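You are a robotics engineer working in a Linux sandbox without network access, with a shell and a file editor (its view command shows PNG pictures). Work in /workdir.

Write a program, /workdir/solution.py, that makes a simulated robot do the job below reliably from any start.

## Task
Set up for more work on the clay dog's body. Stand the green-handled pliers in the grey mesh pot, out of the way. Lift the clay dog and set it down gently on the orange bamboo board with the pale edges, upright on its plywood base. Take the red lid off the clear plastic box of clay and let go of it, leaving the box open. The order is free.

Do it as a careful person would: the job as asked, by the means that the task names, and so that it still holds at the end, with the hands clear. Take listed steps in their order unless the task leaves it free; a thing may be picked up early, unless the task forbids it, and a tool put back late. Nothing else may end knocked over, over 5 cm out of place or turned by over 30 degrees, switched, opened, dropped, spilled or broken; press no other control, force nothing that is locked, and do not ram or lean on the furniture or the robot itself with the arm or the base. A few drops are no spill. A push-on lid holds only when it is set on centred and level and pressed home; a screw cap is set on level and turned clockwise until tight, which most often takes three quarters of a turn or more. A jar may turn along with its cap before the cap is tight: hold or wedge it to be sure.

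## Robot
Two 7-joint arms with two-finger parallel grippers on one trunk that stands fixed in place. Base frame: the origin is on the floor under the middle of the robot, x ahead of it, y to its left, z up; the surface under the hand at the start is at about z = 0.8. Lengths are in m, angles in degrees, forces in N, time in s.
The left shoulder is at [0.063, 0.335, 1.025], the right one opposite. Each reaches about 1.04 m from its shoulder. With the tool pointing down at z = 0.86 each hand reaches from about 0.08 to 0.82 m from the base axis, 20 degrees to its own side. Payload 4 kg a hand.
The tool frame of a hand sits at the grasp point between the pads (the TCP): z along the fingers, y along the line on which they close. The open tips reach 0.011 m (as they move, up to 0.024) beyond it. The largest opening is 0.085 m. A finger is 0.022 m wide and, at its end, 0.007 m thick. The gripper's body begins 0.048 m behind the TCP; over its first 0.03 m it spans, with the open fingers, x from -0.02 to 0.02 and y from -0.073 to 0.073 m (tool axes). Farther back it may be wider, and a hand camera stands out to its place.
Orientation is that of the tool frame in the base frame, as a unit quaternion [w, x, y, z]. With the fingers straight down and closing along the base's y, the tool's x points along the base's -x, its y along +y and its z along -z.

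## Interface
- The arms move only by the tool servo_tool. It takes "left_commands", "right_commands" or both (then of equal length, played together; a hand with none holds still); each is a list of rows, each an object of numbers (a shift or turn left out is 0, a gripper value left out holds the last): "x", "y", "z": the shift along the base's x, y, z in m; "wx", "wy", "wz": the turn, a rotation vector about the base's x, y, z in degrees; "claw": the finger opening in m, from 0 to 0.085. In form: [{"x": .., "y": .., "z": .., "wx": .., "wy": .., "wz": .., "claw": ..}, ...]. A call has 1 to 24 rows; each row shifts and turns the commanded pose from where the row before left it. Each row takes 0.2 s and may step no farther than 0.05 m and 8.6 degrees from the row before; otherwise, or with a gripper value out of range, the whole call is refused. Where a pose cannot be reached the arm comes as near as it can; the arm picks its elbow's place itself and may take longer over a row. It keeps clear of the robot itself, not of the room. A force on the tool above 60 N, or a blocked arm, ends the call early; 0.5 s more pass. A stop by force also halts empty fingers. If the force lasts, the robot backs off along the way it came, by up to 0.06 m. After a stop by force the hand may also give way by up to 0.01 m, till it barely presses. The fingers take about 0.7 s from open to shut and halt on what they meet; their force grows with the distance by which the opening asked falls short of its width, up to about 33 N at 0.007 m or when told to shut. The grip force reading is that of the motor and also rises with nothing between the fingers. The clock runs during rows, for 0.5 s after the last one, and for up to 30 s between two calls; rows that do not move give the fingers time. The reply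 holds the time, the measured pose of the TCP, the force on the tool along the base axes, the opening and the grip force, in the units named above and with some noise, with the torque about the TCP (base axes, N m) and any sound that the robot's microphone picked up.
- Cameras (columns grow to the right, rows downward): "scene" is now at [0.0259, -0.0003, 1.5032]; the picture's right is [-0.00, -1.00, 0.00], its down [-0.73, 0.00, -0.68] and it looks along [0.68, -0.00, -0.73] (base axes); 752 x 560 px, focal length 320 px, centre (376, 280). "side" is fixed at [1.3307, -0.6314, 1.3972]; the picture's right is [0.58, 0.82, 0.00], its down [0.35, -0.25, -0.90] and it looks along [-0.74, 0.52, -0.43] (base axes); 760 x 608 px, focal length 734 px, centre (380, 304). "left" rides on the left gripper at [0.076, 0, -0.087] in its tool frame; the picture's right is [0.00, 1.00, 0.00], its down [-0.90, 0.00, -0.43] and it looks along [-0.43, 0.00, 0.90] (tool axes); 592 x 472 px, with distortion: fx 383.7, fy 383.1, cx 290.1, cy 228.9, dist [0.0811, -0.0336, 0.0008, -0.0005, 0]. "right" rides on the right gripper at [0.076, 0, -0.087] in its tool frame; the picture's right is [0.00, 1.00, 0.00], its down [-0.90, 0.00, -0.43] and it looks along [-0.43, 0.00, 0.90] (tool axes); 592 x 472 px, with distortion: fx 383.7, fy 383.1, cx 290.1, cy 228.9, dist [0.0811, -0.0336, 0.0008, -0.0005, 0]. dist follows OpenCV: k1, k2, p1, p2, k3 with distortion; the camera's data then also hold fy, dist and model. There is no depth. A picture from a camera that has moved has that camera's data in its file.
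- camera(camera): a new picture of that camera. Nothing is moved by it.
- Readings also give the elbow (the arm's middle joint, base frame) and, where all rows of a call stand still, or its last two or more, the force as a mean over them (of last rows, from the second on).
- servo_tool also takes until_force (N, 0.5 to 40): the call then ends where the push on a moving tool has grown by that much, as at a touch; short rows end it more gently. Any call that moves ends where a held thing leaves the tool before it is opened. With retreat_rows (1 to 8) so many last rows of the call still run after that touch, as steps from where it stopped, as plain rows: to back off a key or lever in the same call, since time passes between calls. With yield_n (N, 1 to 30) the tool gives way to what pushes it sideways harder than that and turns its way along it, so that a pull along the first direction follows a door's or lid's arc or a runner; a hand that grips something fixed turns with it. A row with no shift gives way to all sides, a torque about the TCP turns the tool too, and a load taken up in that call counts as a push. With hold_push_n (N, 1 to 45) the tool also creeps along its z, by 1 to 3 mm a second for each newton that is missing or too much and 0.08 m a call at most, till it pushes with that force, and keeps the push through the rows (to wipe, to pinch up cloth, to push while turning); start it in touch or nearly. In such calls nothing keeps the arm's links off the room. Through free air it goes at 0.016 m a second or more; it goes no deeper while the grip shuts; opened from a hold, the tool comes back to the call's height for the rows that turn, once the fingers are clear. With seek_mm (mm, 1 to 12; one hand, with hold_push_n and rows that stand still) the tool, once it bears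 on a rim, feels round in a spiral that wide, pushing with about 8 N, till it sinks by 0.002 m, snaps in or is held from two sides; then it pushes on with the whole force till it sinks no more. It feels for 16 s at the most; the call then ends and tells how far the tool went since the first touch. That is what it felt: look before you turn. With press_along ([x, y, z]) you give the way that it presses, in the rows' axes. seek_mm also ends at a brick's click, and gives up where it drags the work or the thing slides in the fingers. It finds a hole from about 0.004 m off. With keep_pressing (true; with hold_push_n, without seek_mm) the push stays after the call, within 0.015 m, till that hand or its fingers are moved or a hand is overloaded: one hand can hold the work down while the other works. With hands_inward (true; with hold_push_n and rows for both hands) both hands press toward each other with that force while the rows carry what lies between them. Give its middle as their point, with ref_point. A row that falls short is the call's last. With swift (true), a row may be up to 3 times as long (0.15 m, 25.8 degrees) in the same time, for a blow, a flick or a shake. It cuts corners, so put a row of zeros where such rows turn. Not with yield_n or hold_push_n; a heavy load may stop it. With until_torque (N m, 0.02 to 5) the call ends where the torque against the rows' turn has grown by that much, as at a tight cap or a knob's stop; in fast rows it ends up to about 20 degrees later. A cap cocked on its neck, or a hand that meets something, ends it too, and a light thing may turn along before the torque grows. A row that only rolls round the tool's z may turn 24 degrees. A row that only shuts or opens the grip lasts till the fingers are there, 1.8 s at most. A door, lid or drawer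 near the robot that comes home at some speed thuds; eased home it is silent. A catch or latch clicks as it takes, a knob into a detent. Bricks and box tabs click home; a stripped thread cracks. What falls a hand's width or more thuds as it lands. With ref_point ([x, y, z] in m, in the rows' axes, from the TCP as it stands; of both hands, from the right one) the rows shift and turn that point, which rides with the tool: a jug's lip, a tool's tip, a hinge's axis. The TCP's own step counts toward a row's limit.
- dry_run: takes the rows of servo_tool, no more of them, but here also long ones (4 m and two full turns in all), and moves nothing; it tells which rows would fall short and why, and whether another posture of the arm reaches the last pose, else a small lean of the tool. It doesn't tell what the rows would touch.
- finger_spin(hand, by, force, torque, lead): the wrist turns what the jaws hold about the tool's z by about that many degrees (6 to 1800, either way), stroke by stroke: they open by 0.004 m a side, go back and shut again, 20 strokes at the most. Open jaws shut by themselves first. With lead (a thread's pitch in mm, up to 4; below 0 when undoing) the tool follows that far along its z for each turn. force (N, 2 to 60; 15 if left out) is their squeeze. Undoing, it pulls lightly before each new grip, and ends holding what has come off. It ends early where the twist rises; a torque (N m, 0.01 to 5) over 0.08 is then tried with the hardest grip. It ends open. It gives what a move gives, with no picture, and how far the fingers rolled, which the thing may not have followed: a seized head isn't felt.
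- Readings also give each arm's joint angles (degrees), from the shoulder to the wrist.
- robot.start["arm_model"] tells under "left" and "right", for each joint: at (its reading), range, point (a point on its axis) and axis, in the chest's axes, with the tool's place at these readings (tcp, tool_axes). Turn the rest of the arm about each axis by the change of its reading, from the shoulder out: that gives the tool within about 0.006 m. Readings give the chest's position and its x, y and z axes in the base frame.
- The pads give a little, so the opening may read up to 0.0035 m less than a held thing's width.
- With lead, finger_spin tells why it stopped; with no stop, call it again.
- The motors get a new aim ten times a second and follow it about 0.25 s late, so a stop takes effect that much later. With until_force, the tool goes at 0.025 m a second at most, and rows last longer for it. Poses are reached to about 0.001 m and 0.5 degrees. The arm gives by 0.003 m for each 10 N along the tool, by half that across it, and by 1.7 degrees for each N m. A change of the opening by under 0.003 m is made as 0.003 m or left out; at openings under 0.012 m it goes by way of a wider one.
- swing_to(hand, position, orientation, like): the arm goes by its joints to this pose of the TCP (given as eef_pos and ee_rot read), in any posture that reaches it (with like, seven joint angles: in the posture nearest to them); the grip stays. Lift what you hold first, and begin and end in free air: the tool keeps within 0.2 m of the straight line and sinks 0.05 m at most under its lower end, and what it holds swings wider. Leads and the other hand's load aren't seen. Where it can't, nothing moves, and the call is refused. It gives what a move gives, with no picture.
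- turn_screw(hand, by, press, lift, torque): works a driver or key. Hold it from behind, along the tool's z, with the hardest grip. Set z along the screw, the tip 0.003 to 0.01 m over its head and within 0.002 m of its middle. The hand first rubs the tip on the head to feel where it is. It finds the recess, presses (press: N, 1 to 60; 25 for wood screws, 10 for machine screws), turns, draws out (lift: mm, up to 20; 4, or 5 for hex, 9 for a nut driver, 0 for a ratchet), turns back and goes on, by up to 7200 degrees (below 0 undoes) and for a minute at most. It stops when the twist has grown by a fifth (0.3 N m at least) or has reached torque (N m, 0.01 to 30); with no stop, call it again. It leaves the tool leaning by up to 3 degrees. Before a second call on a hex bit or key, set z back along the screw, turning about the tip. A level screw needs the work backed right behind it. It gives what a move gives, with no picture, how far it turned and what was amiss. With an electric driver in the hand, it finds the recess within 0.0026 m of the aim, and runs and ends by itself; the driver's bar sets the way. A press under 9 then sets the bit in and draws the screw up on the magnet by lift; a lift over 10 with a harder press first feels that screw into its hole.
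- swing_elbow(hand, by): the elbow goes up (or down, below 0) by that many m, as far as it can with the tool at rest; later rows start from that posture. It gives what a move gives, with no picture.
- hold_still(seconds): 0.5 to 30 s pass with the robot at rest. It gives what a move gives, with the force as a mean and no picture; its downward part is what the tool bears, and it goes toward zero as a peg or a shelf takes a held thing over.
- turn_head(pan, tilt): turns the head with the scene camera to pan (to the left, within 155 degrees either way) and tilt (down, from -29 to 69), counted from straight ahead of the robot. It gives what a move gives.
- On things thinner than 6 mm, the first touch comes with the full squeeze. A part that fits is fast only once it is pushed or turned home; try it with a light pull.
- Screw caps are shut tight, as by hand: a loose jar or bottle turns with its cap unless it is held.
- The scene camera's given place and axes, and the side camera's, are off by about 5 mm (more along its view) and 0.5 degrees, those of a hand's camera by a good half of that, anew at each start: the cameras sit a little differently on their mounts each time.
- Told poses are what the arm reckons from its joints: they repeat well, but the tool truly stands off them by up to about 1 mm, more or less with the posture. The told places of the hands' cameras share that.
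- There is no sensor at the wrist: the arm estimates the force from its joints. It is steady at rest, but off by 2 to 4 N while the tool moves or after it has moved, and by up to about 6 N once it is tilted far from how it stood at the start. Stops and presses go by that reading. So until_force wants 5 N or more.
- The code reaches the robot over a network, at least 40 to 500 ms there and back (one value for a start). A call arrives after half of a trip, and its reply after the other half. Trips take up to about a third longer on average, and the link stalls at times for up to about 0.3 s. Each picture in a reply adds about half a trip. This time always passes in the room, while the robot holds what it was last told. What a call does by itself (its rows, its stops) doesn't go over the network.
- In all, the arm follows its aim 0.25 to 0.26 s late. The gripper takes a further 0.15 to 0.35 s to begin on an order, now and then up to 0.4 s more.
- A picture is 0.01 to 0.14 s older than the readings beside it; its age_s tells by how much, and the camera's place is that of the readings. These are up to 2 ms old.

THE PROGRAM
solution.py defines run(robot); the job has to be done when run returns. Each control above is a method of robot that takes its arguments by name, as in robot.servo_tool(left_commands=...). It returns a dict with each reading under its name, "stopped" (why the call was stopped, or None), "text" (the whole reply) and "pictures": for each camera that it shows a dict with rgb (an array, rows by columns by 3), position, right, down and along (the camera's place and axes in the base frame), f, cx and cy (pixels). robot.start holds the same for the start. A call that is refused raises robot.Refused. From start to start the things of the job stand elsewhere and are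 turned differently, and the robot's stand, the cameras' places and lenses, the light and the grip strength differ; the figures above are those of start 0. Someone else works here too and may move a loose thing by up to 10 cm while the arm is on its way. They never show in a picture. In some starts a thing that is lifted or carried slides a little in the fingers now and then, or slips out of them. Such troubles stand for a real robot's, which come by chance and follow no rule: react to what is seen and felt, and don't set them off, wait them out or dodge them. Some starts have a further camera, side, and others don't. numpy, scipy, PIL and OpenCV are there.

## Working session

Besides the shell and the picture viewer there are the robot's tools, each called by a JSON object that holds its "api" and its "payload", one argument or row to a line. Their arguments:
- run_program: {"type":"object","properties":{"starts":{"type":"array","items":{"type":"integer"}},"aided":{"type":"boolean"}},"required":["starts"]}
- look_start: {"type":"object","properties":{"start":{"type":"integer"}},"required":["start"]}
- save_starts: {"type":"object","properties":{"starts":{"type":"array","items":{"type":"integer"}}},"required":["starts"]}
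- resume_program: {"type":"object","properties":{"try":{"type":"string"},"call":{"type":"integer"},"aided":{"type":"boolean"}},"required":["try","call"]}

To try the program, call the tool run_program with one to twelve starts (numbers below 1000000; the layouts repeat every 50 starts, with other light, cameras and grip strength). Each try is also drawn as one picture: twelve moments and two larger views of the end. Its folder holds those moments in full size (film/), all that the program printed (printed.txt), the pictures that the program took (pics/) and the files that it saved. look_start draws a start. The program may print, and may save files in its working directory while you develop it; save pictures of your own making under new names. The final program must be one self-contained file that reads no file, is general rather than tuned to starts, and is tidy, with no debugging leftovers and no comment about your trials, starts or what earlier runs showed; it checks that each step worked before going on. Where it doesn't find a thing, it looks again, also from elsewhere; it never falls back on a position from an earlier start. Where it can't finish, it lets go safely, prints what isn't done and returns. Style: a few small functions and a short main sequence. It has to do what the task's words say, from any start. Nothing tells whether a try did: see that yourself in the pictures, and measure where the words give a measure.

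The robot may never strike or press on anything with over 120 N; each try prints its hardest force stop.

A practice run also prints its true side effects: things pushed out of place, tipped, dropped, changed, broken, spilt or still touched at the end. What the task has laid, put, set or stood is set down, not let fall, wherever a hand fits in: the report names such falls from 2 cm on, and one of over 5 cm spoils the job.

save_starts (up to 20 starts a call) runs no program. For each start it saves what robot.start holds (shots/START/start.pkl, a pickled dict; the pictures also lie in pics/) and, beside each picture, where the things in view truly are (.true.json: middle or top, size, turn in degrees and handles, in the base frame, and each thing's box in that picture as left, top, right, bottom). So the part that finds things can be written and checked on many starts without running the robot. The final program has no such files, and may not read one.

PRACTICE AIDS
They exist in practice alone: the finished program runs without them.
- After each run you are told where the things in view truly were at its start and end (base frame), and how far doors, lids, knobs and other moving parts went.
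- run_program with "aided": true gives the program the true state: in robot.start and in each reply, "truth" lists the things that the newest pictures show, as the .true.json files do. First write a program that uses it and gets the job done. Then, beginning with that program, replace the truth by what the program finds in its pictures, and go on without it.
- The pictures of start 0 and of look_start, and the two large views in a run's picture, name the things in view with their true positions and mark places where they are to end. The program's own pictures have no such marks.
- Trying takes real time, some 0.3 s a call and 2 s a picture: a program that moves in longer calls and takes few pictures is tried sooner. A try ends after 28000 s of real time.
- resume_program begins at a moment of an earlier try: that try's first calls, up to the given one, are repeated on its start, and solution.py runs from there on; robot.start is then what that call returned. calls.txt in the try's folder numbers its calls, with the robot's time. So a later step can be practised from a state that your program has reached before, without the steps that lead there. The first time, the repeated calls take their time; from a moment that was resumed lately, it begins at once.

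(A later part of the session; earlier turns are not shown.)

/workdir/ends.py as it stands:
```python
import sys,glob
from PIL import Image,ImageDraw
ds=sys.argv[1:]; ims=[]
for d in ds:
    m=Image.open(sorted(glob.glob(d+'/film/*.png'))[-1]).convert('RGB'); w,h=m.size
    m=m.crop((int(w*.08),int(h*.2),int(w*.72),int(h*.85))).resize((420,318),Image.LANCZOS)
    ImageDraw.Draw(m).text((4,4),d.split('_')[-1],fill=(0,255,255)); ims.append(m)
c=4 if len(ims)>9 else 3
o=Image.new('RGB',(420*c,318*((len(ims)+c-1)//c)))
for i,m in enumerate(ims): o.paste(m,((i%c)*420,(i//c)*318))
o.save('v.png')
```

```bash
cd /workdir; python3 - <<'EOF'
import glob
from PIL import Image,ImageDraw
rows=[('034_start32',[5,8,12,15]),('034_start33',[5,8,12,15]),('034_start34',[5,6,18,21,25,28]),('033_start125',[5,6,10,13]),('034_start38',[23,25,29,33,35])]
W,H=237,189
o=Image.new('RGB',(W*6,H*len(rows)))
for r,(d,idx) in enumerate(rows):
    fs=[f for f in sorted(glob.glob('runs/%s/pics/*.png'%d)) if not f.split('/')[-1].startswith('000')]
    for c,i in enumerate(idx):
        m=Image.open(fs[i]).convert('RGB').resize((W,H),Image.LANCZOS); ImageDraw.Draw(m).text((3,3),d[9:]+' '+fs[i].split('/')[-1][:5],fill=(0,255,255)); o.paste(m,(c*W,r*H))
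o.save('v.png')
EOF
sed -n '42,52p' runs/034_start32/calls.txt | tr '\n' ';'; echo; sed -n '40,50p' runs/034_start33/calls.txt | tr '\n' ';'; echo; sed -n '40,56p' runs/034_start39/calls.txt | tr '\n' ';'
```

```text
42 83.0 s servo_tool;43 84.6 s hold_still;44 85.2 s camera;45 87.5 s servo_tool;46 88.9 s hold_still;47 89.5 s camera;48 91.5 s servo_tool;49 93.0 s hold_still;50 93.5 s camera;51 97.5 s servo_tool;52 100.7 s servo_tool;
40 62.9 s servo_tool;41 64.0 s hold_still;42 64.1 s camera;43 65.7 s servo_tool;44 66.8 s hold_still;45 66.9 s camera;46 69.2 s servo_tool;47 70.3 s hold_still;48 70.4 s camera;49 72.0 s servo_tool;50 73.0 s hold_still;
40 72.0 s servo_tool;41 76.9 s servo_tool;42 78.1 s hold_still;43 78.4 s camera;44 79.8 s hold_still;45 80.0 s camera;46 81.9 s servo_tool;47 83.1 s hold_still;48 83.3 s camera;49 84.8 s hold_still;50 85.0 s camera;51 87.0 s servo_tool;52 88.2 s hold_still;53 88.4 s camera;54 89.8 s hold_still;55 90.0 s camera;56 92.1 s servo_tool;
```

View /workdir/v.png

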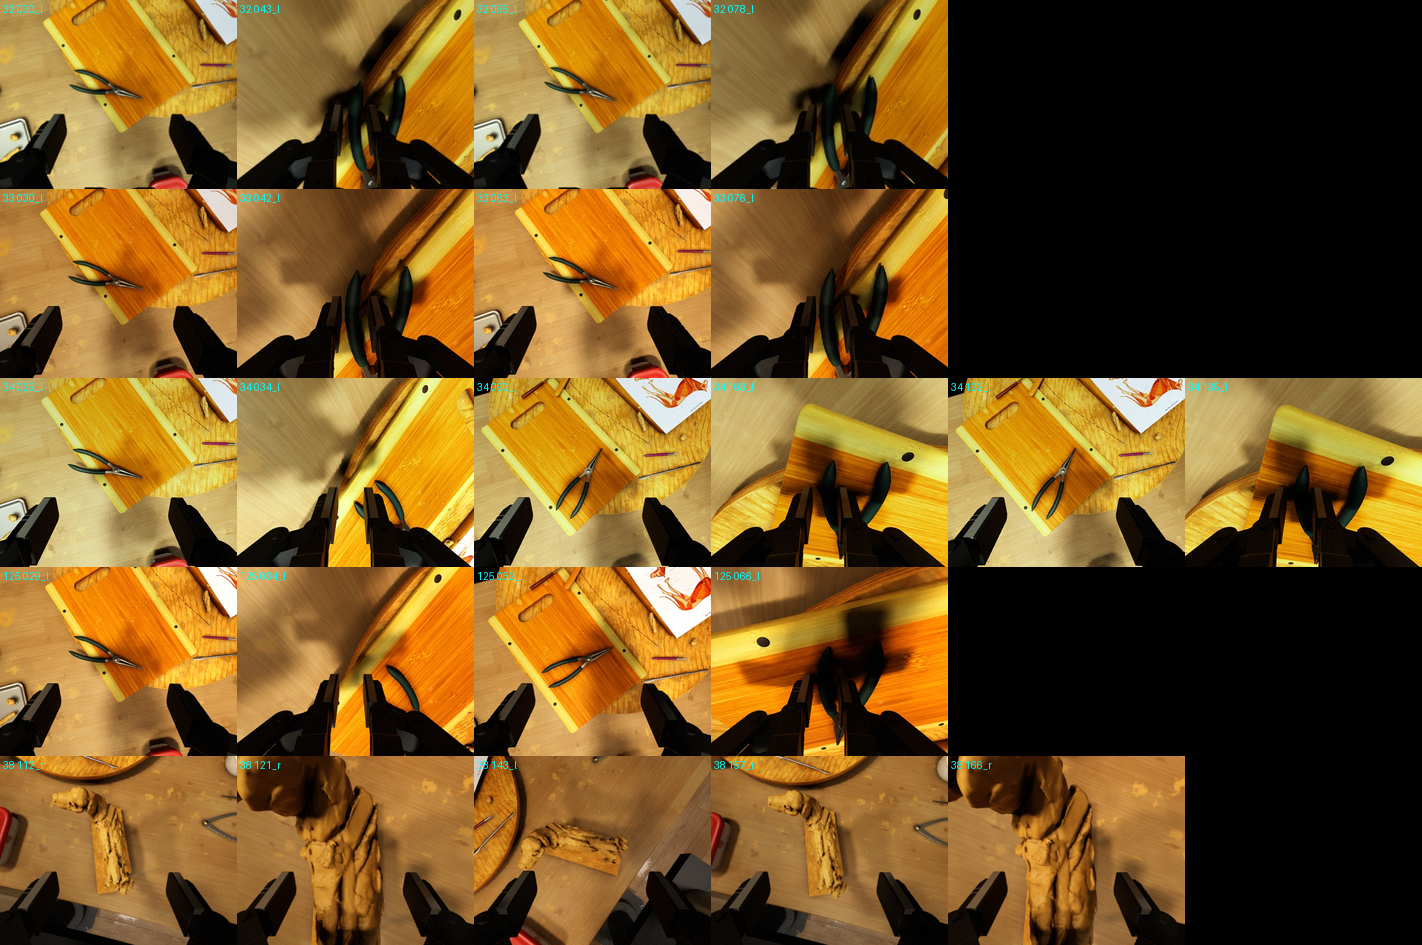

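```bash
cd /workdir; cmp solution.py final_v8.py && echo same
```

```text
same
```

{"api": "run_program", "payload": {
  "starts": [40,41,42,43,44,45,46,47,48,49]
}}

```text
start 40: the program ran to its end; ended at 394 s after 221 calls; force stops 0; side effects: none; picture: runs/035_start40/film.png
truly, at the start (base frame, m): long-nosed pliers middle [0.793, 0.108, 0.871], turned -121.0 degrees; tool pot middle [0.437, 0.337, 0.849], turned 82.0 degrees; clay dog model middle [0.445, -0.392, 0.923], turned 129.0 degrees; bamboo board middle [0.888, 0.052, 0.86], turned -69.0 degrees; scrap box middle [0.47, 0.02, 0.83], turned 0.0 degrees; lid middle [0.47, 0.02, 0.859], turned 0.0 degrees; thick clay roll middle [0.468, 0.022, 0.82]; clay strip middle [0.384, -0.393, 0.823]; steel spatula middle [0.745, -0.188, 0.858], turned -95.0 degrees; purple clay shaper middle [0.79, -0.186, 0.858], turned -107.0 degrees
truly, at the end (base frame, m): long-nosed pliers middle [0.442, 0.353, 0.882], turned -111.0 degrees; tool pot middle [0.436, 0.339, 0.849], turned 84.0 degrees; clay dog model middle [0.864, 0.036, 0.988], turned 138.0 degrees; bamboo board middle [0.887, 0.052, 0.86], turned -69.0 degrees; scrap box middle [0.47, 0.021, 0.83], turned 0.0 degrees; pliers arm middle [0.424, 0.369, 0.906], turned to -0.0 degrees (shut 0.0, open 32.0)
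truly, parts that move: pliers arm turns from 0 (shut) to 32 (open) degrees: 0 at the start, 0 to 1.6 on the way, -0 at the end; plywood turntable turns from 0 (shut) to 360 (open) degrees: 0 at the start, 0 to 0.2 on the way, 0 at the end; left bench drawer slides from 0 (shut) to 360 (open) mm: 0 at the start, 0 to 0 on the way, 0 at the end; calipers leg turns from -10 (shut) to 70 (open) degrees: 0 at the start, 0 to 0 on the way, 0 at the end; middle bench drawer slides from 0 (shut) to 360 (open) mm: 0 at the start, 0 to 0 on the way, 0 at the end; right bench drawer slides from 0 (shut) to 360 (open) mm: 0 at the start, 0 to 0 on the way, 0 at the end

start 41: the program ran to its end; ended at 374 s after 223 calls; force stops 0; side effects: none; picture: runs/035_start41/film.png
truly, at the start (base frame, m): long-nosed pliers middle [0.743, 0.108, 0.871], turned -121.0 degrees; tool pot middle [0.4, 0.308, 0.849], turned 99.0 degrees; clay dog model middle [0.451, -0.122, 0.923], turned -98.0 degrees; bamboo board middle [0.838, 0.052, 0.86], turned -69.0 degrees; scrap box middle [0.42, 0.02, 0.83], turned 0.0 degrees; clay strip middle [0.493, -0.167, 0.823]; lid middle [0.42, 0.02, 0.859], turned 0.0 degrees; thick clay roll middle [0.418, 0.022, 0.82]; steel spatula middle [0.695, -0.188, 0.858], turned -95.0 degrees; purple clay shaper middle [0.74, -0.186, 0.858], turned -107.0 degrees; clay nugget middle [0.762, -0.255, 0.86]; clay pellet middle [0.599, 0.427, 0.812]; clay coil middle [0.642, 0.408, 0.81]; middle bench drawer middle [0.521, -0.1, 0.663], slid to 0.0 (shut 0.0, open 0.36)
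truly, at the end (base frame, m): long-nosed pliers middle [0.409, 0.323, 0.883], turned -139.0 degrees; tool pot middle [0.399, 0.308, 0.849], turned 100.0 degrees; clay dog model middle [0.812, 0.023, 0.988], turned 141.0 degrees; bamboo board middle [0.843, 0.055, 0.86], turned -71.0 degrees; scrap box middle [0.421, 0.021, 0.83], turned 0.0 degrees; pliers arm middle [0.398, 0.342, 0.91], turned to -0.0 degrees (shut 0.0, open 32.0)
truly, parts that move: middle bench drawer slides from 0 (shut) to 360 (open) mm: 0 at the start, 0 to 0 on the way, 0 at the end; pliers arm turns from 0 (shut) to 32 (open) degrees: 0 at the start, 0 to 0.6 on the way, -0 at the end; plywood turntable turns from 0 (shut) to 360 (open) degrees: 0 at the start, -2.1 to 0 on the way, -2.1 at the end; left bench drawer slides from 0 (shut) to 360 (open) mm: 0 at the start, 0 to 0 on the way, 0 at the end; calipers leg turns from -10 (shut) to 70 (open) degrees: 0 at the start, 0 to 0 on the way, 0 at the end

start 42: the program ran to its end; ended at 365 s after 222 calls; force stops 0; side effects: none; picture: runs/035_start42/film.png
truly, at the start (base frame, m): long-nosed pliers middle [0.743, 0.158, 0.871], turned -121.0 degrees; tool pot middle [0.506, 0.284, 0.849], turned -171.0 degrees; clay dog model middle [0.439, -0.362, 0.923], turned 13.0 degrees; bamboo board middle [0.838, 0.102, 0.86], turned -69.0 degrees; scrap box middle [0.42, 0.07, 0.83], turned 0.0 degrees; lid middle [0.42, 0.07, 0.859], turned 0.0 degrees; thick clay roll middle [0.418, 0.072, 0.82]; clay strip middle [0.465, -0.307, 0.823]
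truly, at the end (base frame, m): long-nosed pliers middle [0.514, 0.297, 0.882], turned -124.0 degrees; tool pot middle [0.505, 0.284, 0.849], turned -170.0 degrees; clay dog model middle [0.816, 0.083, 0.988], turned 139.0 degrees; bamboo board middle [0.838, 0.102, 0.86], turned -69.0 degrees; scrap box middle [0.421, 0.071, 0.83], turned -1.0 degrees; pliers arm middle [0.499, 0.316, 0.907], turned to 0.0 degrees (shut 0.0, open 32.0)
truly, parts that move: pliers arm turns from 0 (shut) to 32 (open) degrees: 0 at the start, 0 to 0 on the way, 0 at the end; plywood turntable turns from 0 (shut) to 360 (open) degrees: 0 at the start, -0.2 to 0 on the way, -0.2 at the end; left bench drawer slides from 0 (shut) to 360 (open) mm: 0 at the start, 0 to 0 on the way, 0 at the end; calipers leg turns from -10 (shut) to 70 (open) degrees: 0 at the start, 0 to 0 on the way, 0 at the end; middle bench drawer slides from 0 (shut) to 360 (open) mm: 0 at the start, 0 to 0 on the way, 0 at the end; right bench drawer slides from 0 (shut) to 360 (open) mm: 0 at the start, 0 to 0 on the way, 0 at the end

start 43: the program ran to its end; ended at 390 s after 221 calls; force stops 0; side effects: none; picture: runs/035_start43/film.png
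truly, at the start (base frame, m): long-nosed pliers middle [0.793, 0.108, 0.871], turned -121.0 degrees; tool pot middle [0.477, 0.224, 0.849], turned 20.0 degrees; clay dog model middle [0.511, -0.225, 0.923], turned -165.0 degrees; bamboo board middle [0.888, 0.052, 0.86], turned -69.0 degrees; scrap box middle [0.47, 0.02, 0.83], turned 0.0 degrees; lid middle [0.47, 0.02, 0.859], turned 0.0 degrees; thick clay roll middle [0.468, 0.022, 0.82]; clay strip middle [0.487, -0.281, 0.823]; clay pellet middle [0.649, 0.427, 0.812]
truly, at the end (base frame, m): long-nosed pliers middle [0.486, 0.236, 0.883], turned -125.0 degrees; tool pot middle [0.476, 0.224, 0.849], turned 21.0 degrees; clay dog model middle [0.869, 0.049, 0.988], turned 142.0 degrees; bamboo board middle [0.884, 0.05, 0.86], turned -68.0 degrees; scrap box middle [0.471, 0.019, 0.83], turned 0.0 degrees; pliers arm middle [0.473, 0.256, 0.906], turned to -0.0 degrees (shut 0.0, open 32.0)
truly, parts that move: pliers arm turns from 0 (shut) to 32 (open) degrees: 0 at the start, 0 to 4.5 on the way, -0 at the end; plywood turntable turns from 0 (shut) to 360 (open) degrees: 0 at the start, 0 to 1.4 on the way, 1.2 at the end; left bench drawer slides from 0 (shut) to 360 (open) mm: 0 at the start, 0 to 0 on the way, 0 at the end; middle bench drawer slides from 0 (shut) to 360 (open) mm: 0 at the start, 0 to 0 on the way, 0 at the end; calipers leg turns from -10 (shut) to 70 (open) degrees: 0 at the start, 0 to 0 on the way, 0 at the end

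start 44: the program ran to its end; ended at 400 s after 242 calls; force stops 0; side effects: none; picture: runs/035_start44/film.png
truly, at the start (base frame, m): long-nosed pliers middle [0.743, 0.108, 0.871], turned -121.0 degrees; tool pot middle [0.432, 0.34, 0.849], turned 21.0 degrees; clay dog model middle [0.37, -0.405, 0.923], turned 169.0 degrees; bamboo board middle [0.838, 0.052, 0.86], turned -69.0 degrees; scrap box middle [0.42, 0.02, 0.83], turned 0.0 degrees; lid middle [0.42, 0.02, 0.859], turned 0.0 degrees; thick clay roll middle [0.418, 0.022, 0.82]
truly, at the end (base frame, m): long-nosed pliers middle [0.437, 0.355, 0.882], turned -112.0 degrees; tool pot middle [0.431, 0.34, 0.849], turned 22.0 degrees; clay dog model middle [0.816, 0.035, 0.988], turned 137.0 degrees; bamboo board middle [0.838, 0.052, 0.86], turned -69.0 degrees; scrap box middle [0.423, 0.023, 0.83], turned -1.0 degrees; pliers arm middle [0.42, 0.37, 0.907], turned to -0.0 degrees (shut 0.0, open 32.0)
truly, parts that move: left bench drawer slides from 0 (shut) to 360 (open) mm: 0 at the start, 0 to 0 on the way, 0 at the end; pliers arm turns from 0 (shut) to 32 (open) degrees: 0 at the start, 0 to 1.6 on the way, -0 at the end; plywood turntable turns from 0 (shut) to 360 (open) degrees: 0 at the start, -0.1 to 0.2 on the way, -0 at the end; calipers leg turns from -10 (shut) to 70 (open) degrees: 0 at the start, 0 to 0 on the way, 0 at the end; right bench drawer slides from 0 (shut) to 360 (open) mm: 0 at the start, 0 to 0 on the way, 0 at the end; middle bench drawer slides from 0 (shut) to 360 (open) mm: 0 at the start, 0 to 0 on the way, 0 at the end

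start 45: the program ran to its end; ended at 425 s after 222 calls; force stops 0; side effects: none; picture: runs/035_start45/film.png
truly, at the start (base frame, m): long-nosed pliers middle [0.843, 0.108, 0.871], turned -121.0 degrees; tool pot middle [0.455, 0.301, 0.849], turned -10.0 degrees; clay dog model middle [0.547, -0.175, 0.923], turned -108.0 degrees; bamboo board middle [0.938, 0.052, 0.86], turned -69.0 degrees; scrap box middle [0.52, 0.02, 0.83], turned 0.0 degrees; lid middle [0.52, 0.02, 0.859], turned 0.0 degrees; thick clay roll middle [0.518, 0.022, 0.82]
truly, at the end (base frame, m): long-nosed pliers middle [0.461, 0.313, 0.882], turned -115.0 degrees; tool pot middle [0.453, 0.299, 0.849], turned -10.0 degrees; clay dog model middle [0.913, 0.035, 0.988], turned 140.0 degrees; bamboo board middle [0.938, 0.052, 0.86], turned -69.0 degrees; scrap box middle [0.521, 0.019, 0.83], turned 0.0 degrees; pliers arm middle [0.444, 0.331, 0.906], turned to -0.0 degrees (shut 0.0, open 32.0)
truly, parts that move: pliers arm turns from 0 (shut) to 32 (open) degrees: 0 at the start, 0 to 2.4 on the way, -0 at the end; plywood turntable turns from 0 (shut) to 360 (open) degrees: 0 at the start, -0.1 to 0.1 on the way, 0 at the end; left bench drawer slides from 0 (shut) to 360 (open) mm: 0 at the start, 0 to 0 on the way, 0 at the end; middle bench drawer slides from 0 (shut) to 360 (open) mm: 0 at the start, 0 to 0 on the way, 0 at the end; calipers leg turns from -10 (shut) to 70 (open) degrees: 0 at the start, 0 to 0 on the way, 0 at the end

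start 46: the program ran to its end; ended at 382 s after 220 calls; force stops 0; side effects: none; picture: runs/035_start46/film.png
truly, at the start (base frame, m): long-nosed pliers middle [0.793, 0.158, 0.871], turned -121.0 degrees; tool pot middle [0.584, 0.249, 0.849], turned -36.0 degrees; clay dog model middle [0.535, -0.321, 0.923], turned 78.0 degrees; bamboo board middle [0.888, 0.102, 0.86], turned -69.0 degrees; scrap box middle [0.47, 0.07, 0.83], turned 0.0 degrees; clay strip middle [0.497, -0.273, 0.823]; lid middle [0.47, 0.07, 0.859], turned 0.0 degrees; thick clay roll middle [0.468, 0.072, 0.82]; steel spatula middle [0.745, -0.138, 0.858], turned -95.0 degrees
truly, at the end (base frame, m): long-nosed pliers middle [0.592, 0.262, 0.883], turned -126.0 degrees; tool pot middle [0.583, 0.248, 0.849], turned -35.0 degrees; clay dog model middle [0.869, 0.087, 0.988], turned 137.0 degrees; bamboo board middle [0.886, 0.101, 0.86], turned -68.0 degrees; scrap box middle [0.471, 0.07, 0.83], turned 0.0 degrees
truly, parts that move: pliers arm turns from 0 (shut) to 32 (open) degrees: 0 at the start, 0 to 3.7 on the way, -0 at the end; plywood turntable turns from 0 (shut) to 360 (open) degrees: 0 at the start, 0 to 0.4 on the way, 0.4 at the end; left bench drawer slides from 0 (shut) to 360 (open) mm: 0 at the start, 0 to 0 on the way, 0 at the end; calipers leg turns from -10 (shut) to 70 (open) degrees: 0 at the start, 0 to 0 on the way, 0 at the end; middle bench drawer slides from 0 (shut) to 360 (open) mm: 0 at the start, 0 to 0 on the way, 0 at the end

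start 47: the program ran to its end; ended at 451 s after 263 calls; force stops 0; side effects: none; picture: runs/035_start47/film.png
truly, at the start (base frame, m): long-nosed pliers middle [0.793, 0.108, 0.871], turned -121.0 degrees; tool pot middle [0.383, 0.137, 0.849], turned 112.0 degrees; clay dog model middle [0.576, -0.396, 0.923], turned -12.0 degrees; bamboo board middle [0.888, 0.052, 0.86], turned -69.0 degrees; scrap box middle [0.47, 0.02, 0.83], turned 0.0 degrees; lid middle [0.47, 0.02, 0.859], turned 0.0 degrees; thick clay roll middle [0.468, 0.022, 0.82]; clay strip middle [0.623, -0.356, 0.823]; clay pellet middle [0.649, 0.427, 0.812]
truly, at the end (base frame, m): long-nosed pliers middle [0.397, 0.147, 0.882], turned -145.0 degrees; tool pot middle [0.383, 0.137, 0.849], turned 114.0 degrees; clay dog model middle [0.861, 0.026, 0.988], turned 139.0 degrees; bamboo board middle [0.889, 0.052, 0.86], turned -69.0 degrees; scrap box middle [0.472, 0.022, 0.83], turned -1.0 degrees
truly, parts that move: pliers arm turns from 0 (shut) to 32 (open) degrees: 0 at the start, 0 to 1.7 on the way, -0 at the end; plywood turntable turns from 0 (shut) to 360 (open) degrees: 0 at the start, -0.5 to 0.2 on the way, -0.5 at the end; middle bench drawer slides from 0 (shut) to 360 (open) mm: 0 at the start, 0 to 0 on the way, 0 at the end; left bench drawer slides from 0 (shut) to 360 (open) mm: 0 at the start, 0 to 0 on the way, 0 at the end; calipers leg turns from -10 (shut) to 70 (open) degrees: 0 at the start, 0 to 0 on the way, 0 at the end; right bench drawer slides from 0 (shut) to 360 (open) mm: 0 at the start, 0 to 0 on the way, 0 at the end

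start 48: the program ran to its end; ended at 503 s after 243 calls; force stops 0; side effects: none; picture: runs/035_start48/film.png
truly, at the start (base frame, m): long-nosed pliers middle [0.843, 0.208, 0.871], turned -121.0 degrees; tool pot middle [0.511, 0.291, 0.849], turned -64.0 degrees; clay dog model middle [0.605, -0.138, 0.923], turned -102.0 degrees; bamboo board middle [0.938, 0.152, 0.86], turned -69.0 degrees; scrap box middle [0.52, 0.12, 0.83], turned 0.0 degrees; lid middle [0.52, 0.12, 0.859], turned 0.0 degrees; thick clay roll middle [0.518, 0.122, 0.82]
truly, at the end (base frame, m): long-nosed pliers middle [0.517, 0.306, 0.882], turned -112.0 degrees; tool pot middle [0.509, 0.292, 0.849], turned -66.0 degrees; clay dog model middle [0.913, 0.134, 0.988], turned 136.0 degrees; bamboo board middle [0.939, 0.152, 0.86], turned -69.0 degrees; scrap box middle [0.52, 0.119, 0.83], turned 0.0 degrees; pliers arm middle [0.499, 0.323, 0.905], turned to -0.0 degrees (shut 0.0, open 32.0)
truly, parts that move: pliers arm turns from 0 (shut) to 32 (open) degrees: 0 at the start, 0 to 1.9 on the way, -0 at the end; plywood turntable turns from 0 (shut) to 360 (open) degrees: 0 at the start, -0.5 to 0.2 on the way, -0.5 at the end; left bench drawer slides from 0 (shut) to 360 (open) mm: 0 at the start, 0 to 0 on the way, 0 at the end; middle bench drawer slides from 0 (shut) to 360 (open) mm: 0 at the start, 0 to 0 on the way, 0 at the end; calipers leg turns from -10 (shut) to 70 (open) degrees: 0 at the start, 0 to 0 on the way, 0 at the end; right bench drawer slides from 0 (shut) to 360 (open) mm: 0 at the start, 0 to 0 on the way, 0 at the end

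start 49: the program ran to its end; ended at 444 s after 260 calls; force stops 0; side effects: none; picture: runs/035_start49/film.png
truly, at the start (base frame, m): long-nosed pliers middle [0.793, 0.208, 0.871], turned -121.0 degrees; tool pot middle [0.532, 0.482, 0.849], turned -113.0 degrees; clay dog model middle [0.516, -0.069, 0.923], turned -94.0 degrees; bamboo board middle [0.888, 0.152, 0.86], turned -69.0 degrees; scrap box middle [0.47, 0.12, 0.83], turned 0.0 degrees; clay strip middle [0.561, -0.111, 0.823]; lid middle [0.47, 0.12, 0.859], turned 0.0 degrees; thick clay roll middle [0.468, 0.122, 0.82]; steel spatula middle [0.745, -0.088, 0.858], turned -95.0 degrees; purple clay shaper middle [0.79, -0.086, 0.858], turned -107.0 degrees; clay nugget middle [0.812, -0.156, 0.86]
truly, at the end (base frame, m): long-nosed pliers middle [0.535, 0.498, 0.885], turned -136.0 degrees; tool pot middle [0.531, 0.481, 0.849], turned -113.0 degrees; clay dog model middle [0.854, 0.127, 0.988], turned 140.0 degrees; bamboo board middle [0.892, 0.154, 0.86], turned -70.0 degrees; scrap box middle [0.47, 0.12, 0.83], turned 0.0 degrees; pliers arm middle [0.524, 0.495, 0.917], turned to -0.0 degrees (shut 0.0, open 32.0)
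truly, parts that move: left bench drawer slides from 0 (shut) to 360 (open) mm: 0 at the start, 0 to 0 on the way, 0 at the end; pliers arm turns from 0 (shut) to 32 (open) degrees: 0 at the start, 0 to 1.6 on the way, -0 at the end; plywood turntable turns from 0 (shut) to 360 (open) degrees: 0 at the start, -1.7 to 0.5 on the way, -1.7 at the end; middle bench drawer slides from 0 (shut) to 360 (open) mm: 0 at the start, 0 to 0 on the way, 0 at the end; calipers leg turns from -10 (shut) to 70 (open) degrees: 0 at the start, 0 to 0 on the way, 0 at the end; right bench drawer slides from 0 (shut) to 360 (open) mm: 0 at the start, 0 to 0 on the way, 0 at the end
```

```bash
cd /workdir && ls runs | tail -15 && for d in runs/035_start*; do echo "== $d"; cat $d/printed.txt; done; python3 ends.py runs/035_start*; cmp solution.py final_v8.py && echo same
```

```text
034_start35
034_start36
034_start37
034_start38
034_start39
035_start40
035_start41
035_start42
035_start43
035_start44
035_start45
035_start46
035_start47
035_start48
035_start49
== runs/035_start40
== runs/035_start41
== runs/035_start42
== runs/035_start43
== runs/035_start44
== runs/035_start45
== runs/035_start46
== runs/035_start47
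== runs/035_start48
== runs/035_start49
same
```

View /workdir/v.png

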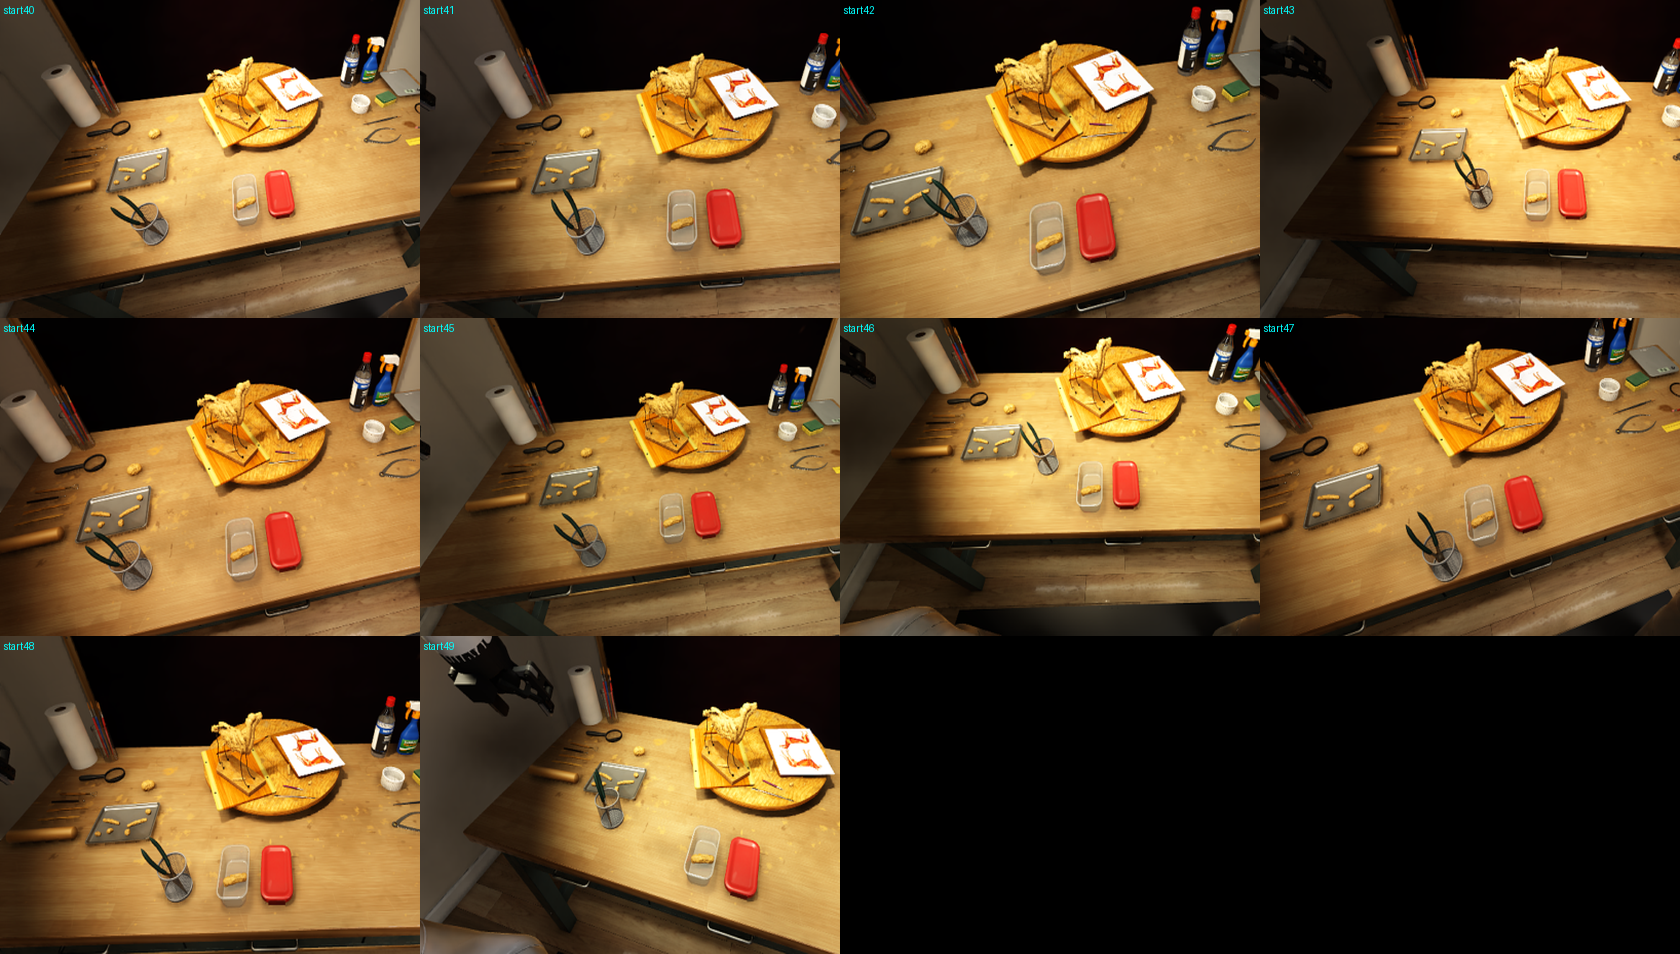

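```bash
cd /workdir && cat ends.py; cat seq.py; ls runs/035_start44 runs/035_start44/pics runs/035_start44/film
```

```text
import sys,glob
from PIL import Image,ImageDraw
ds=sys.argv[1:]; ims=[]
for d in ds:
    m=Image.open(sorted(glob.glob(d+'/film/*.png'))[-1]).convert('RGB'); w,h=m.size
    m=m.crop((int(w*.08),int(h*.2),int(w*.72),int(h*.85))).resize((420,318),Image.LANCZOS)
    ImageDraw.Draw(m).text((4,4),d.split('_')[-1],fill=(0,255,255)); ims.append(m)
c=4 if len(ims)>9 else 3
o=Image.new('RGB',(420*c,318*((len(ims)+c-1)//c)))
for i,m in enumerate(ims): o.paste(m,((i%c)*420,(i//c)*318))
o.save('v.png')
import sys,glob,json,numpy as np
for d in sys.argv[1:]:
    out=[]
    for f in sorted(glob.glob(d+'/pics/*.json')):
        n=f.split('/')[-1][:-5]
        if n.startswith('000'): continue
        j=json.load(open(f)); p=j['position']
        out.append('%s%s(%.2f,%.2f,%.2f)'%(n[:3],n[4].upper(),*p))
    print(d,len(out),' '.join(out).replace('0.','.'))
runs/035_start44:
calls.txt
film
film.png
pics
printed.txt
solution.py

runs/035_start44/film:
00_0s.png
01_25s.png
02_45s.png
03_72s.png
04_89s.png
05_123s.png
06_149s.png
07_186s.png
08_221s.png
09_281s.png
10_332s.png
11_400s.png

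runs/035_start44/pics:
000_left.json
000_left.png
000_right.json
000_right.png
000_scene.json
000_scene.png
000_side.json
000_side.png
010_left.json
010_left.png
013_left.json
013_left.png
018_left.json
018_left.png
021_left.json
021_left.png
025_left.json
025_left.png
029_left.json
029_left.png
034_left.json
034_left.png
038_left.json
038_left.png
042_left.json
042_left.png
054_right.json
054_right.png
056_left.json
056_left.png
059_right.json
059_right.png
062_left.json
062_left.png
065_right.json
065_right.png
067_left.json
067_left.png
071_right.json
071_right.png
073_left.json
073_left.png
083_right.json
083_right.png
091_left.json
091_left.png
094_left.json
094_left.png
099_right.json
099_right.png
102_right.json
102_right.png
106_right.json
106_right.png
109_right.json
109_right.png
115_right.json
115_right.png
119_right.json
119_right.png
126_right.json
126_right.png
129_right.json
129_right.png
132_right.json
132_right.png
136_right.json
136_right.png
142_right.json
142_right.png
145_right.json
145_right.png
161_left.json
161_left.png
164_left.json
164_left.png
168_left.json
168_left.png
171_left.json
171_left.png
177_left.json
177_left.png
180_left.json
180_left.png
184_left.json
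184_left.png
188_left.json
188_left.png
207_left.json
207_left.png
210_left.json
210_left.png
213_left.json
213_left.png
216_left.json
216_left.png
219_left.json
219_left.png
223_left.json
223_left.png
226_left.json
226_left.png
233_right.json
233_right.png
236_right.json
236_right.png
243_left.json
243_left.png
246_left.json
246_left.png
265_left.json
265_left.png
268_left.json
268_left.png
```

```bash
cd /workdir && python3 seq.py runs/035_start45 runs/035_start44 runs/035_start47 runs/035_start48 runs/035_start49; head -20 runs/035_start44/calls.txt
```

```text
runs/035_start45 47 011L(.46,.30,1.30) 014L(.43,.30,1.18) 019L(.72,.17,1.36) 023L(.85,.08,1.23) 026L(.76,.16,1.30) 030L(.81,.09,1.25) 035L(.84,.26,1.02) 039L(.86,.26,.99) 043L(.86,.25,.96) 055R(.37,.06,1.29) 057L(.49,.43,1.16) 061R(.37,.06,1.29) 063L(.49,.43,1.13) 067R(.37,.06,1.29) 069L(.49,.43,1.11) 073R(.37,.06,1.29) 075L(.49,.43,1.08) 085R(.37,.06,1.29) 093L(.72,.17,1.36) 097L(.85,.08,1.23) 103R(.47,-.30,1.39) 106R(.47,-.34,1.39) 110R(.52,-.18,1.27) 114R(.53,-.21,1.27) 120R(.57,-.21,1.07) 123R(.58,-.21,1.07) 141L(.48,-.21,1.37) 144L(.46,-.23,1.37) 148L(.53,-.25,1.26) 151L(.51,-.26,1.26) 157L(.48,-.09,.98) 160L(.48,-.09,.97) 165L(.52,-.14,.96) 168L(.53,-.14,.96) 188L(.75,.12,1.42) 191L(.74,.08,1.42) 194L(.81,.07,1.30) 197L(.81,.04,1.30) 199L(.81,.04,1.30) 204L(.47,.02,1.30) 207L(.50,.04,1.25) 214R(.36,.02,1.00) 217R(.36,.02,.94) 224L(.49,.04,1.30) 227L(.50,.04,1.25) 246L(.49,.04,1.30) 249L(.52,-.09,1.21)
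runs/035_start44 53 010L(.46,.30,1.30) 013L(.40,.34,1.18) 018L(.72,.17,1.36) 021L(.78,.07,1.24) 025L(.76,.16,1.30) 029L(.71,.09,1.25) 034L(.79,.24,1.03) 038L(.79,.24,1.00) 042L(.79,.24,.97) 054R(.35,.10,1.29) 056L(.47,.46,1.17) 059R(.35,.10,1.29) 062L(.46,.46,1.14) 065R(.35,.10,1.29) 067L(.46,.46,1.12) 071R(.35,.10,1.29) 073L(.46,.46,1.08) 083R(.35,.10,1.29) 091L(.72,.17,1.36) 094L(.78,.07,1.24) 099R(.47,-.30,1.39) 102R(.47,-.34,1.39) 106R(.35,-.40,1.27) 109R(.34,-.43,1.27) 115R(.36,-.34,1.05) 119R(.36,-.33,1.05) 126R(.31,-.40,1.38) 129R(.30,-.43,1.38) 132R(.35,-.39,1.26) 136R(.34,-.42,1.26) 142R(.36,-.34,1.05) 145R(.36,-.33,1.05) 161L(.41,-.24,1.38) 164L(.38,-.25,1.38) 168L(.44,-.25,1.26) 171L(.42,-.26,1.26) 177L(.37,-.10,.97) 180L(.38,-.09,.97) 184L(.42,-.15,.96) 188L(.43,-.14,.96) 207L(.69,.11,1.43) 210L(.67,.07,1.43) 213L(.77,.05,1.32) 216L(.76,.03,1.32) 219L(.76,.03,1.32) 223L(.47,.02,1.30) 226L(.40,.04,1.25) 233R(.26,.02,1.00) 236R(.26,.02,.94) 243L(.39,.04,1.30) 246L(.40,.04,1.25) 265L(.39,.05,1.30) 268L(.42,-.09,1.20)
runs/035_start47 57 013L(.46,.30,1.30) 017L(.36,.15,1.18) 022L(.72,.17,1.36) 025L(.83,.07,1.24) 029L(.76,.16,1.30) 032L(.76,.09,1.25) 037L(.81,.25,1.02) 041L(.82,.25,.99) 045L(.83,.24,.97) 057R(.30,-.10,1.29) 059L(.47,.23,1.16) 063R(.30,-.10,1.29) 065L(.48,.22,1.14) 068R(.30,-.10,1.29) 071L(.48,.22,1.12) 074R(.30,-.10,1.29) 076L(.47,.22,1.08) 086R(.30,-.10,1.29) 094L(.72,.17,1.36) 098L(.83,.07,1.24) 103R(.47,-.30,1.39) 106R(.47,-.34,1.39) 110R(.55,-.39,1.27) 113R(.55,-.41,1.27) 119R(.58,-.46,1.05) 122R(.58,-.46,1.05) 134L(.50,-.25,1.37) 137L(.47,-.27,1.37) 141L(.52,-.31,1.27) 144L(.50,-.32,1.27) 149R(.54,-.39,1.39) 152R(.54,-.42,1.39) 155R(.55,-.38,1.27) 159R(.55,-.41,1.27) 165R(.58,-.45,1.05) 168R(.58,-.45,1.05) 185L(.44,-.21,1.38) 188L(.41,-.23,1.38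) 191L(.49,-.25,1.26) 195L(.47,-.26,1.26) 200L(.45,-.08,.97) 204L(.46,-.08,.97) 208L(.49,-.14,.96) 211L(.50,-.14,.96) 230L(.70,.11,1.42) 234L(.69,.08,1.42) 237L(.79,.05,1.31) 240L(.78,.02,1.31) 242L(.78,.02,1.31) 247L(.47,.03,1.30) 250L(.45,.04,1.25) 257R(.32,.02,1.00) 260R(.31,.02,.94) 266L(.44,.04,1.30) 270L(.45,.04,1.25) 288L(.44,.04,1.30) 291L(.47,-.09,1.21)
runs/035_start48 50 011L(.46,.30,1.30) 014L(.48,.29,1.18) 019L(.72,.17,1.36) 023L(.85,.17,1.23) 027L(.76,.16,1.30) 030L(.81,.19,1.25) 035L(.85,.36,1.02) 039L(.86,.35,.99) 043L(.87,.35,.96) 056R(.42,.05,1.29) 058L(.55,.42,1.16) 062R(.42,.05,1.29) 064L(.55,.41,1.14) 068R(.42,.05,1.29) 070L(.55,.42,1.11) 074R(.42,.05,1.29) 076L(.55,.42,1.08) 086R(.42,.05,1.29) 094L(.72,.17,1.36) 098L(.85,.17,1.23) 104R(.47,-.30,1.39) 107R(.47,-.34,1.39) 111R(.57,-.14,1.27) 114R(.58,-.16,1.27) 120R(.63,-.17,1.07) 124R(.64,-.17,1.07) 142L(.49,-.21,1.37) 145L(.46,-.23,1.37) 148L(.53,-.25,1.26) 152L(.52,-.27,1.26) 158L(.48,-.10,.97) 161L(.48,-.09,.97) 166L(.52,-.15,.96) 169L(.53,-.14,.96) 190L(.75,.20,1.42) 193L(.74,.16,1.42) 196L(.83,.16,1.31) 199L(.83,.13,1.31) 202L(.83,.13,1.31) 206L(.47,.02,1.30) 209L(.50,.13,1.25) 216R(.36,.12,1.00) 229L(.49,.14,1.30) 232L(.50,.13,1.25) 239R(.36,.12,1.00) 242R(.36,.12,.94) 248L(.49,.14,1.30) 252L(.49,.13,1.25) 270L(.48,.14,1.30) 273L(.52,.01,1.20)
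runs/035_start49 55 012L(.46,.30,1.30) 016L(.51,.47,1.18) 021L(.72,.17,1.36) 024L(.83,.16,1.24) 028L(.76,.16,1.30) 031L(.76,.19,1.25) 036L(.82,.35,1.03) 040L(.83,.34,1.00) 044L(.83,.34,.97) 058R(.40,-.48,1.38) 064L(.77,.18,1.35) 068L(.83,.16,1.24) 071L(.62,.33,1.30) 075L(.66,.25,1.18) 080L(.78,.38,.96) 084L(.78,.38,.93) 088L(.78,.38,.91) 100R(.45,.24,1.29) 102L(.53,.61,1.17) 105R(.45,.24,1.29) 108L(.54,.60,1.15) 111R(.45,.24,1.29) 113L(.54,.60,1.12) 117R(.45,.24,1.29) 119L(.54,.60,1.09) 128R(.45,.24,1.29) 137L(.72,.17,1.36) 140L(.83,.16,1.24) 145R(.47,-.30,1.39) 148R(.47,-.34,1.39) 151R(.50,-.08,1.27) 155R(.51,-.10,1.27) 161R(.55,-.09,1.07) 164R(.56,-.09,1.07) 181L(.43,-.21,1.37) 184L(.41,-.23,1.37) 188L(.48,-.25,1.26) 191L(.46,-.26,1.26) 197L(.42,-.09,.97) 200L(.43,-.09,.97) 204L(.47,-.14,.96) 207L(.48,-.14,.96) 228L(.73,.19,1.43) 231L(.72,.15,1.43) 234L(.80,.15,1.32) 237L(.80,.12,1.32) 239L(.80,.12,1.32) 244L(.47,.02,1.30) 247L(.44,.13,1.25) 254R(.31,.12,1.00) 257R(.31,.12,.94) 263L(.43,.14,1.30) 267L(.44,.13,1.25) 285L(.43,.14,1.30) 288L(.46,.01,1.21)
1 5.4 s servo_tool
2 7.0 s servo_tool
3 12.5 s servo_tool
4 14.1 s servo_tool
5 16.4 s servo_tool
6 17.5 s hold_still
7 17.6 s camera
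8 20.0 s servo_tool
9 21.1 s hold_still
10 21.2 s camera
11 22.3 s servo_tool
12 24.9 s servo_tool
13 26.0 s hold_still
14 26.1 s camera
15 28.7 s servo_tool
16 29.8 s hold_still
17 29.9 s camera
18 32.1 s servo_tool
19 33.2 s hold_still
20 33.3 s camera
```

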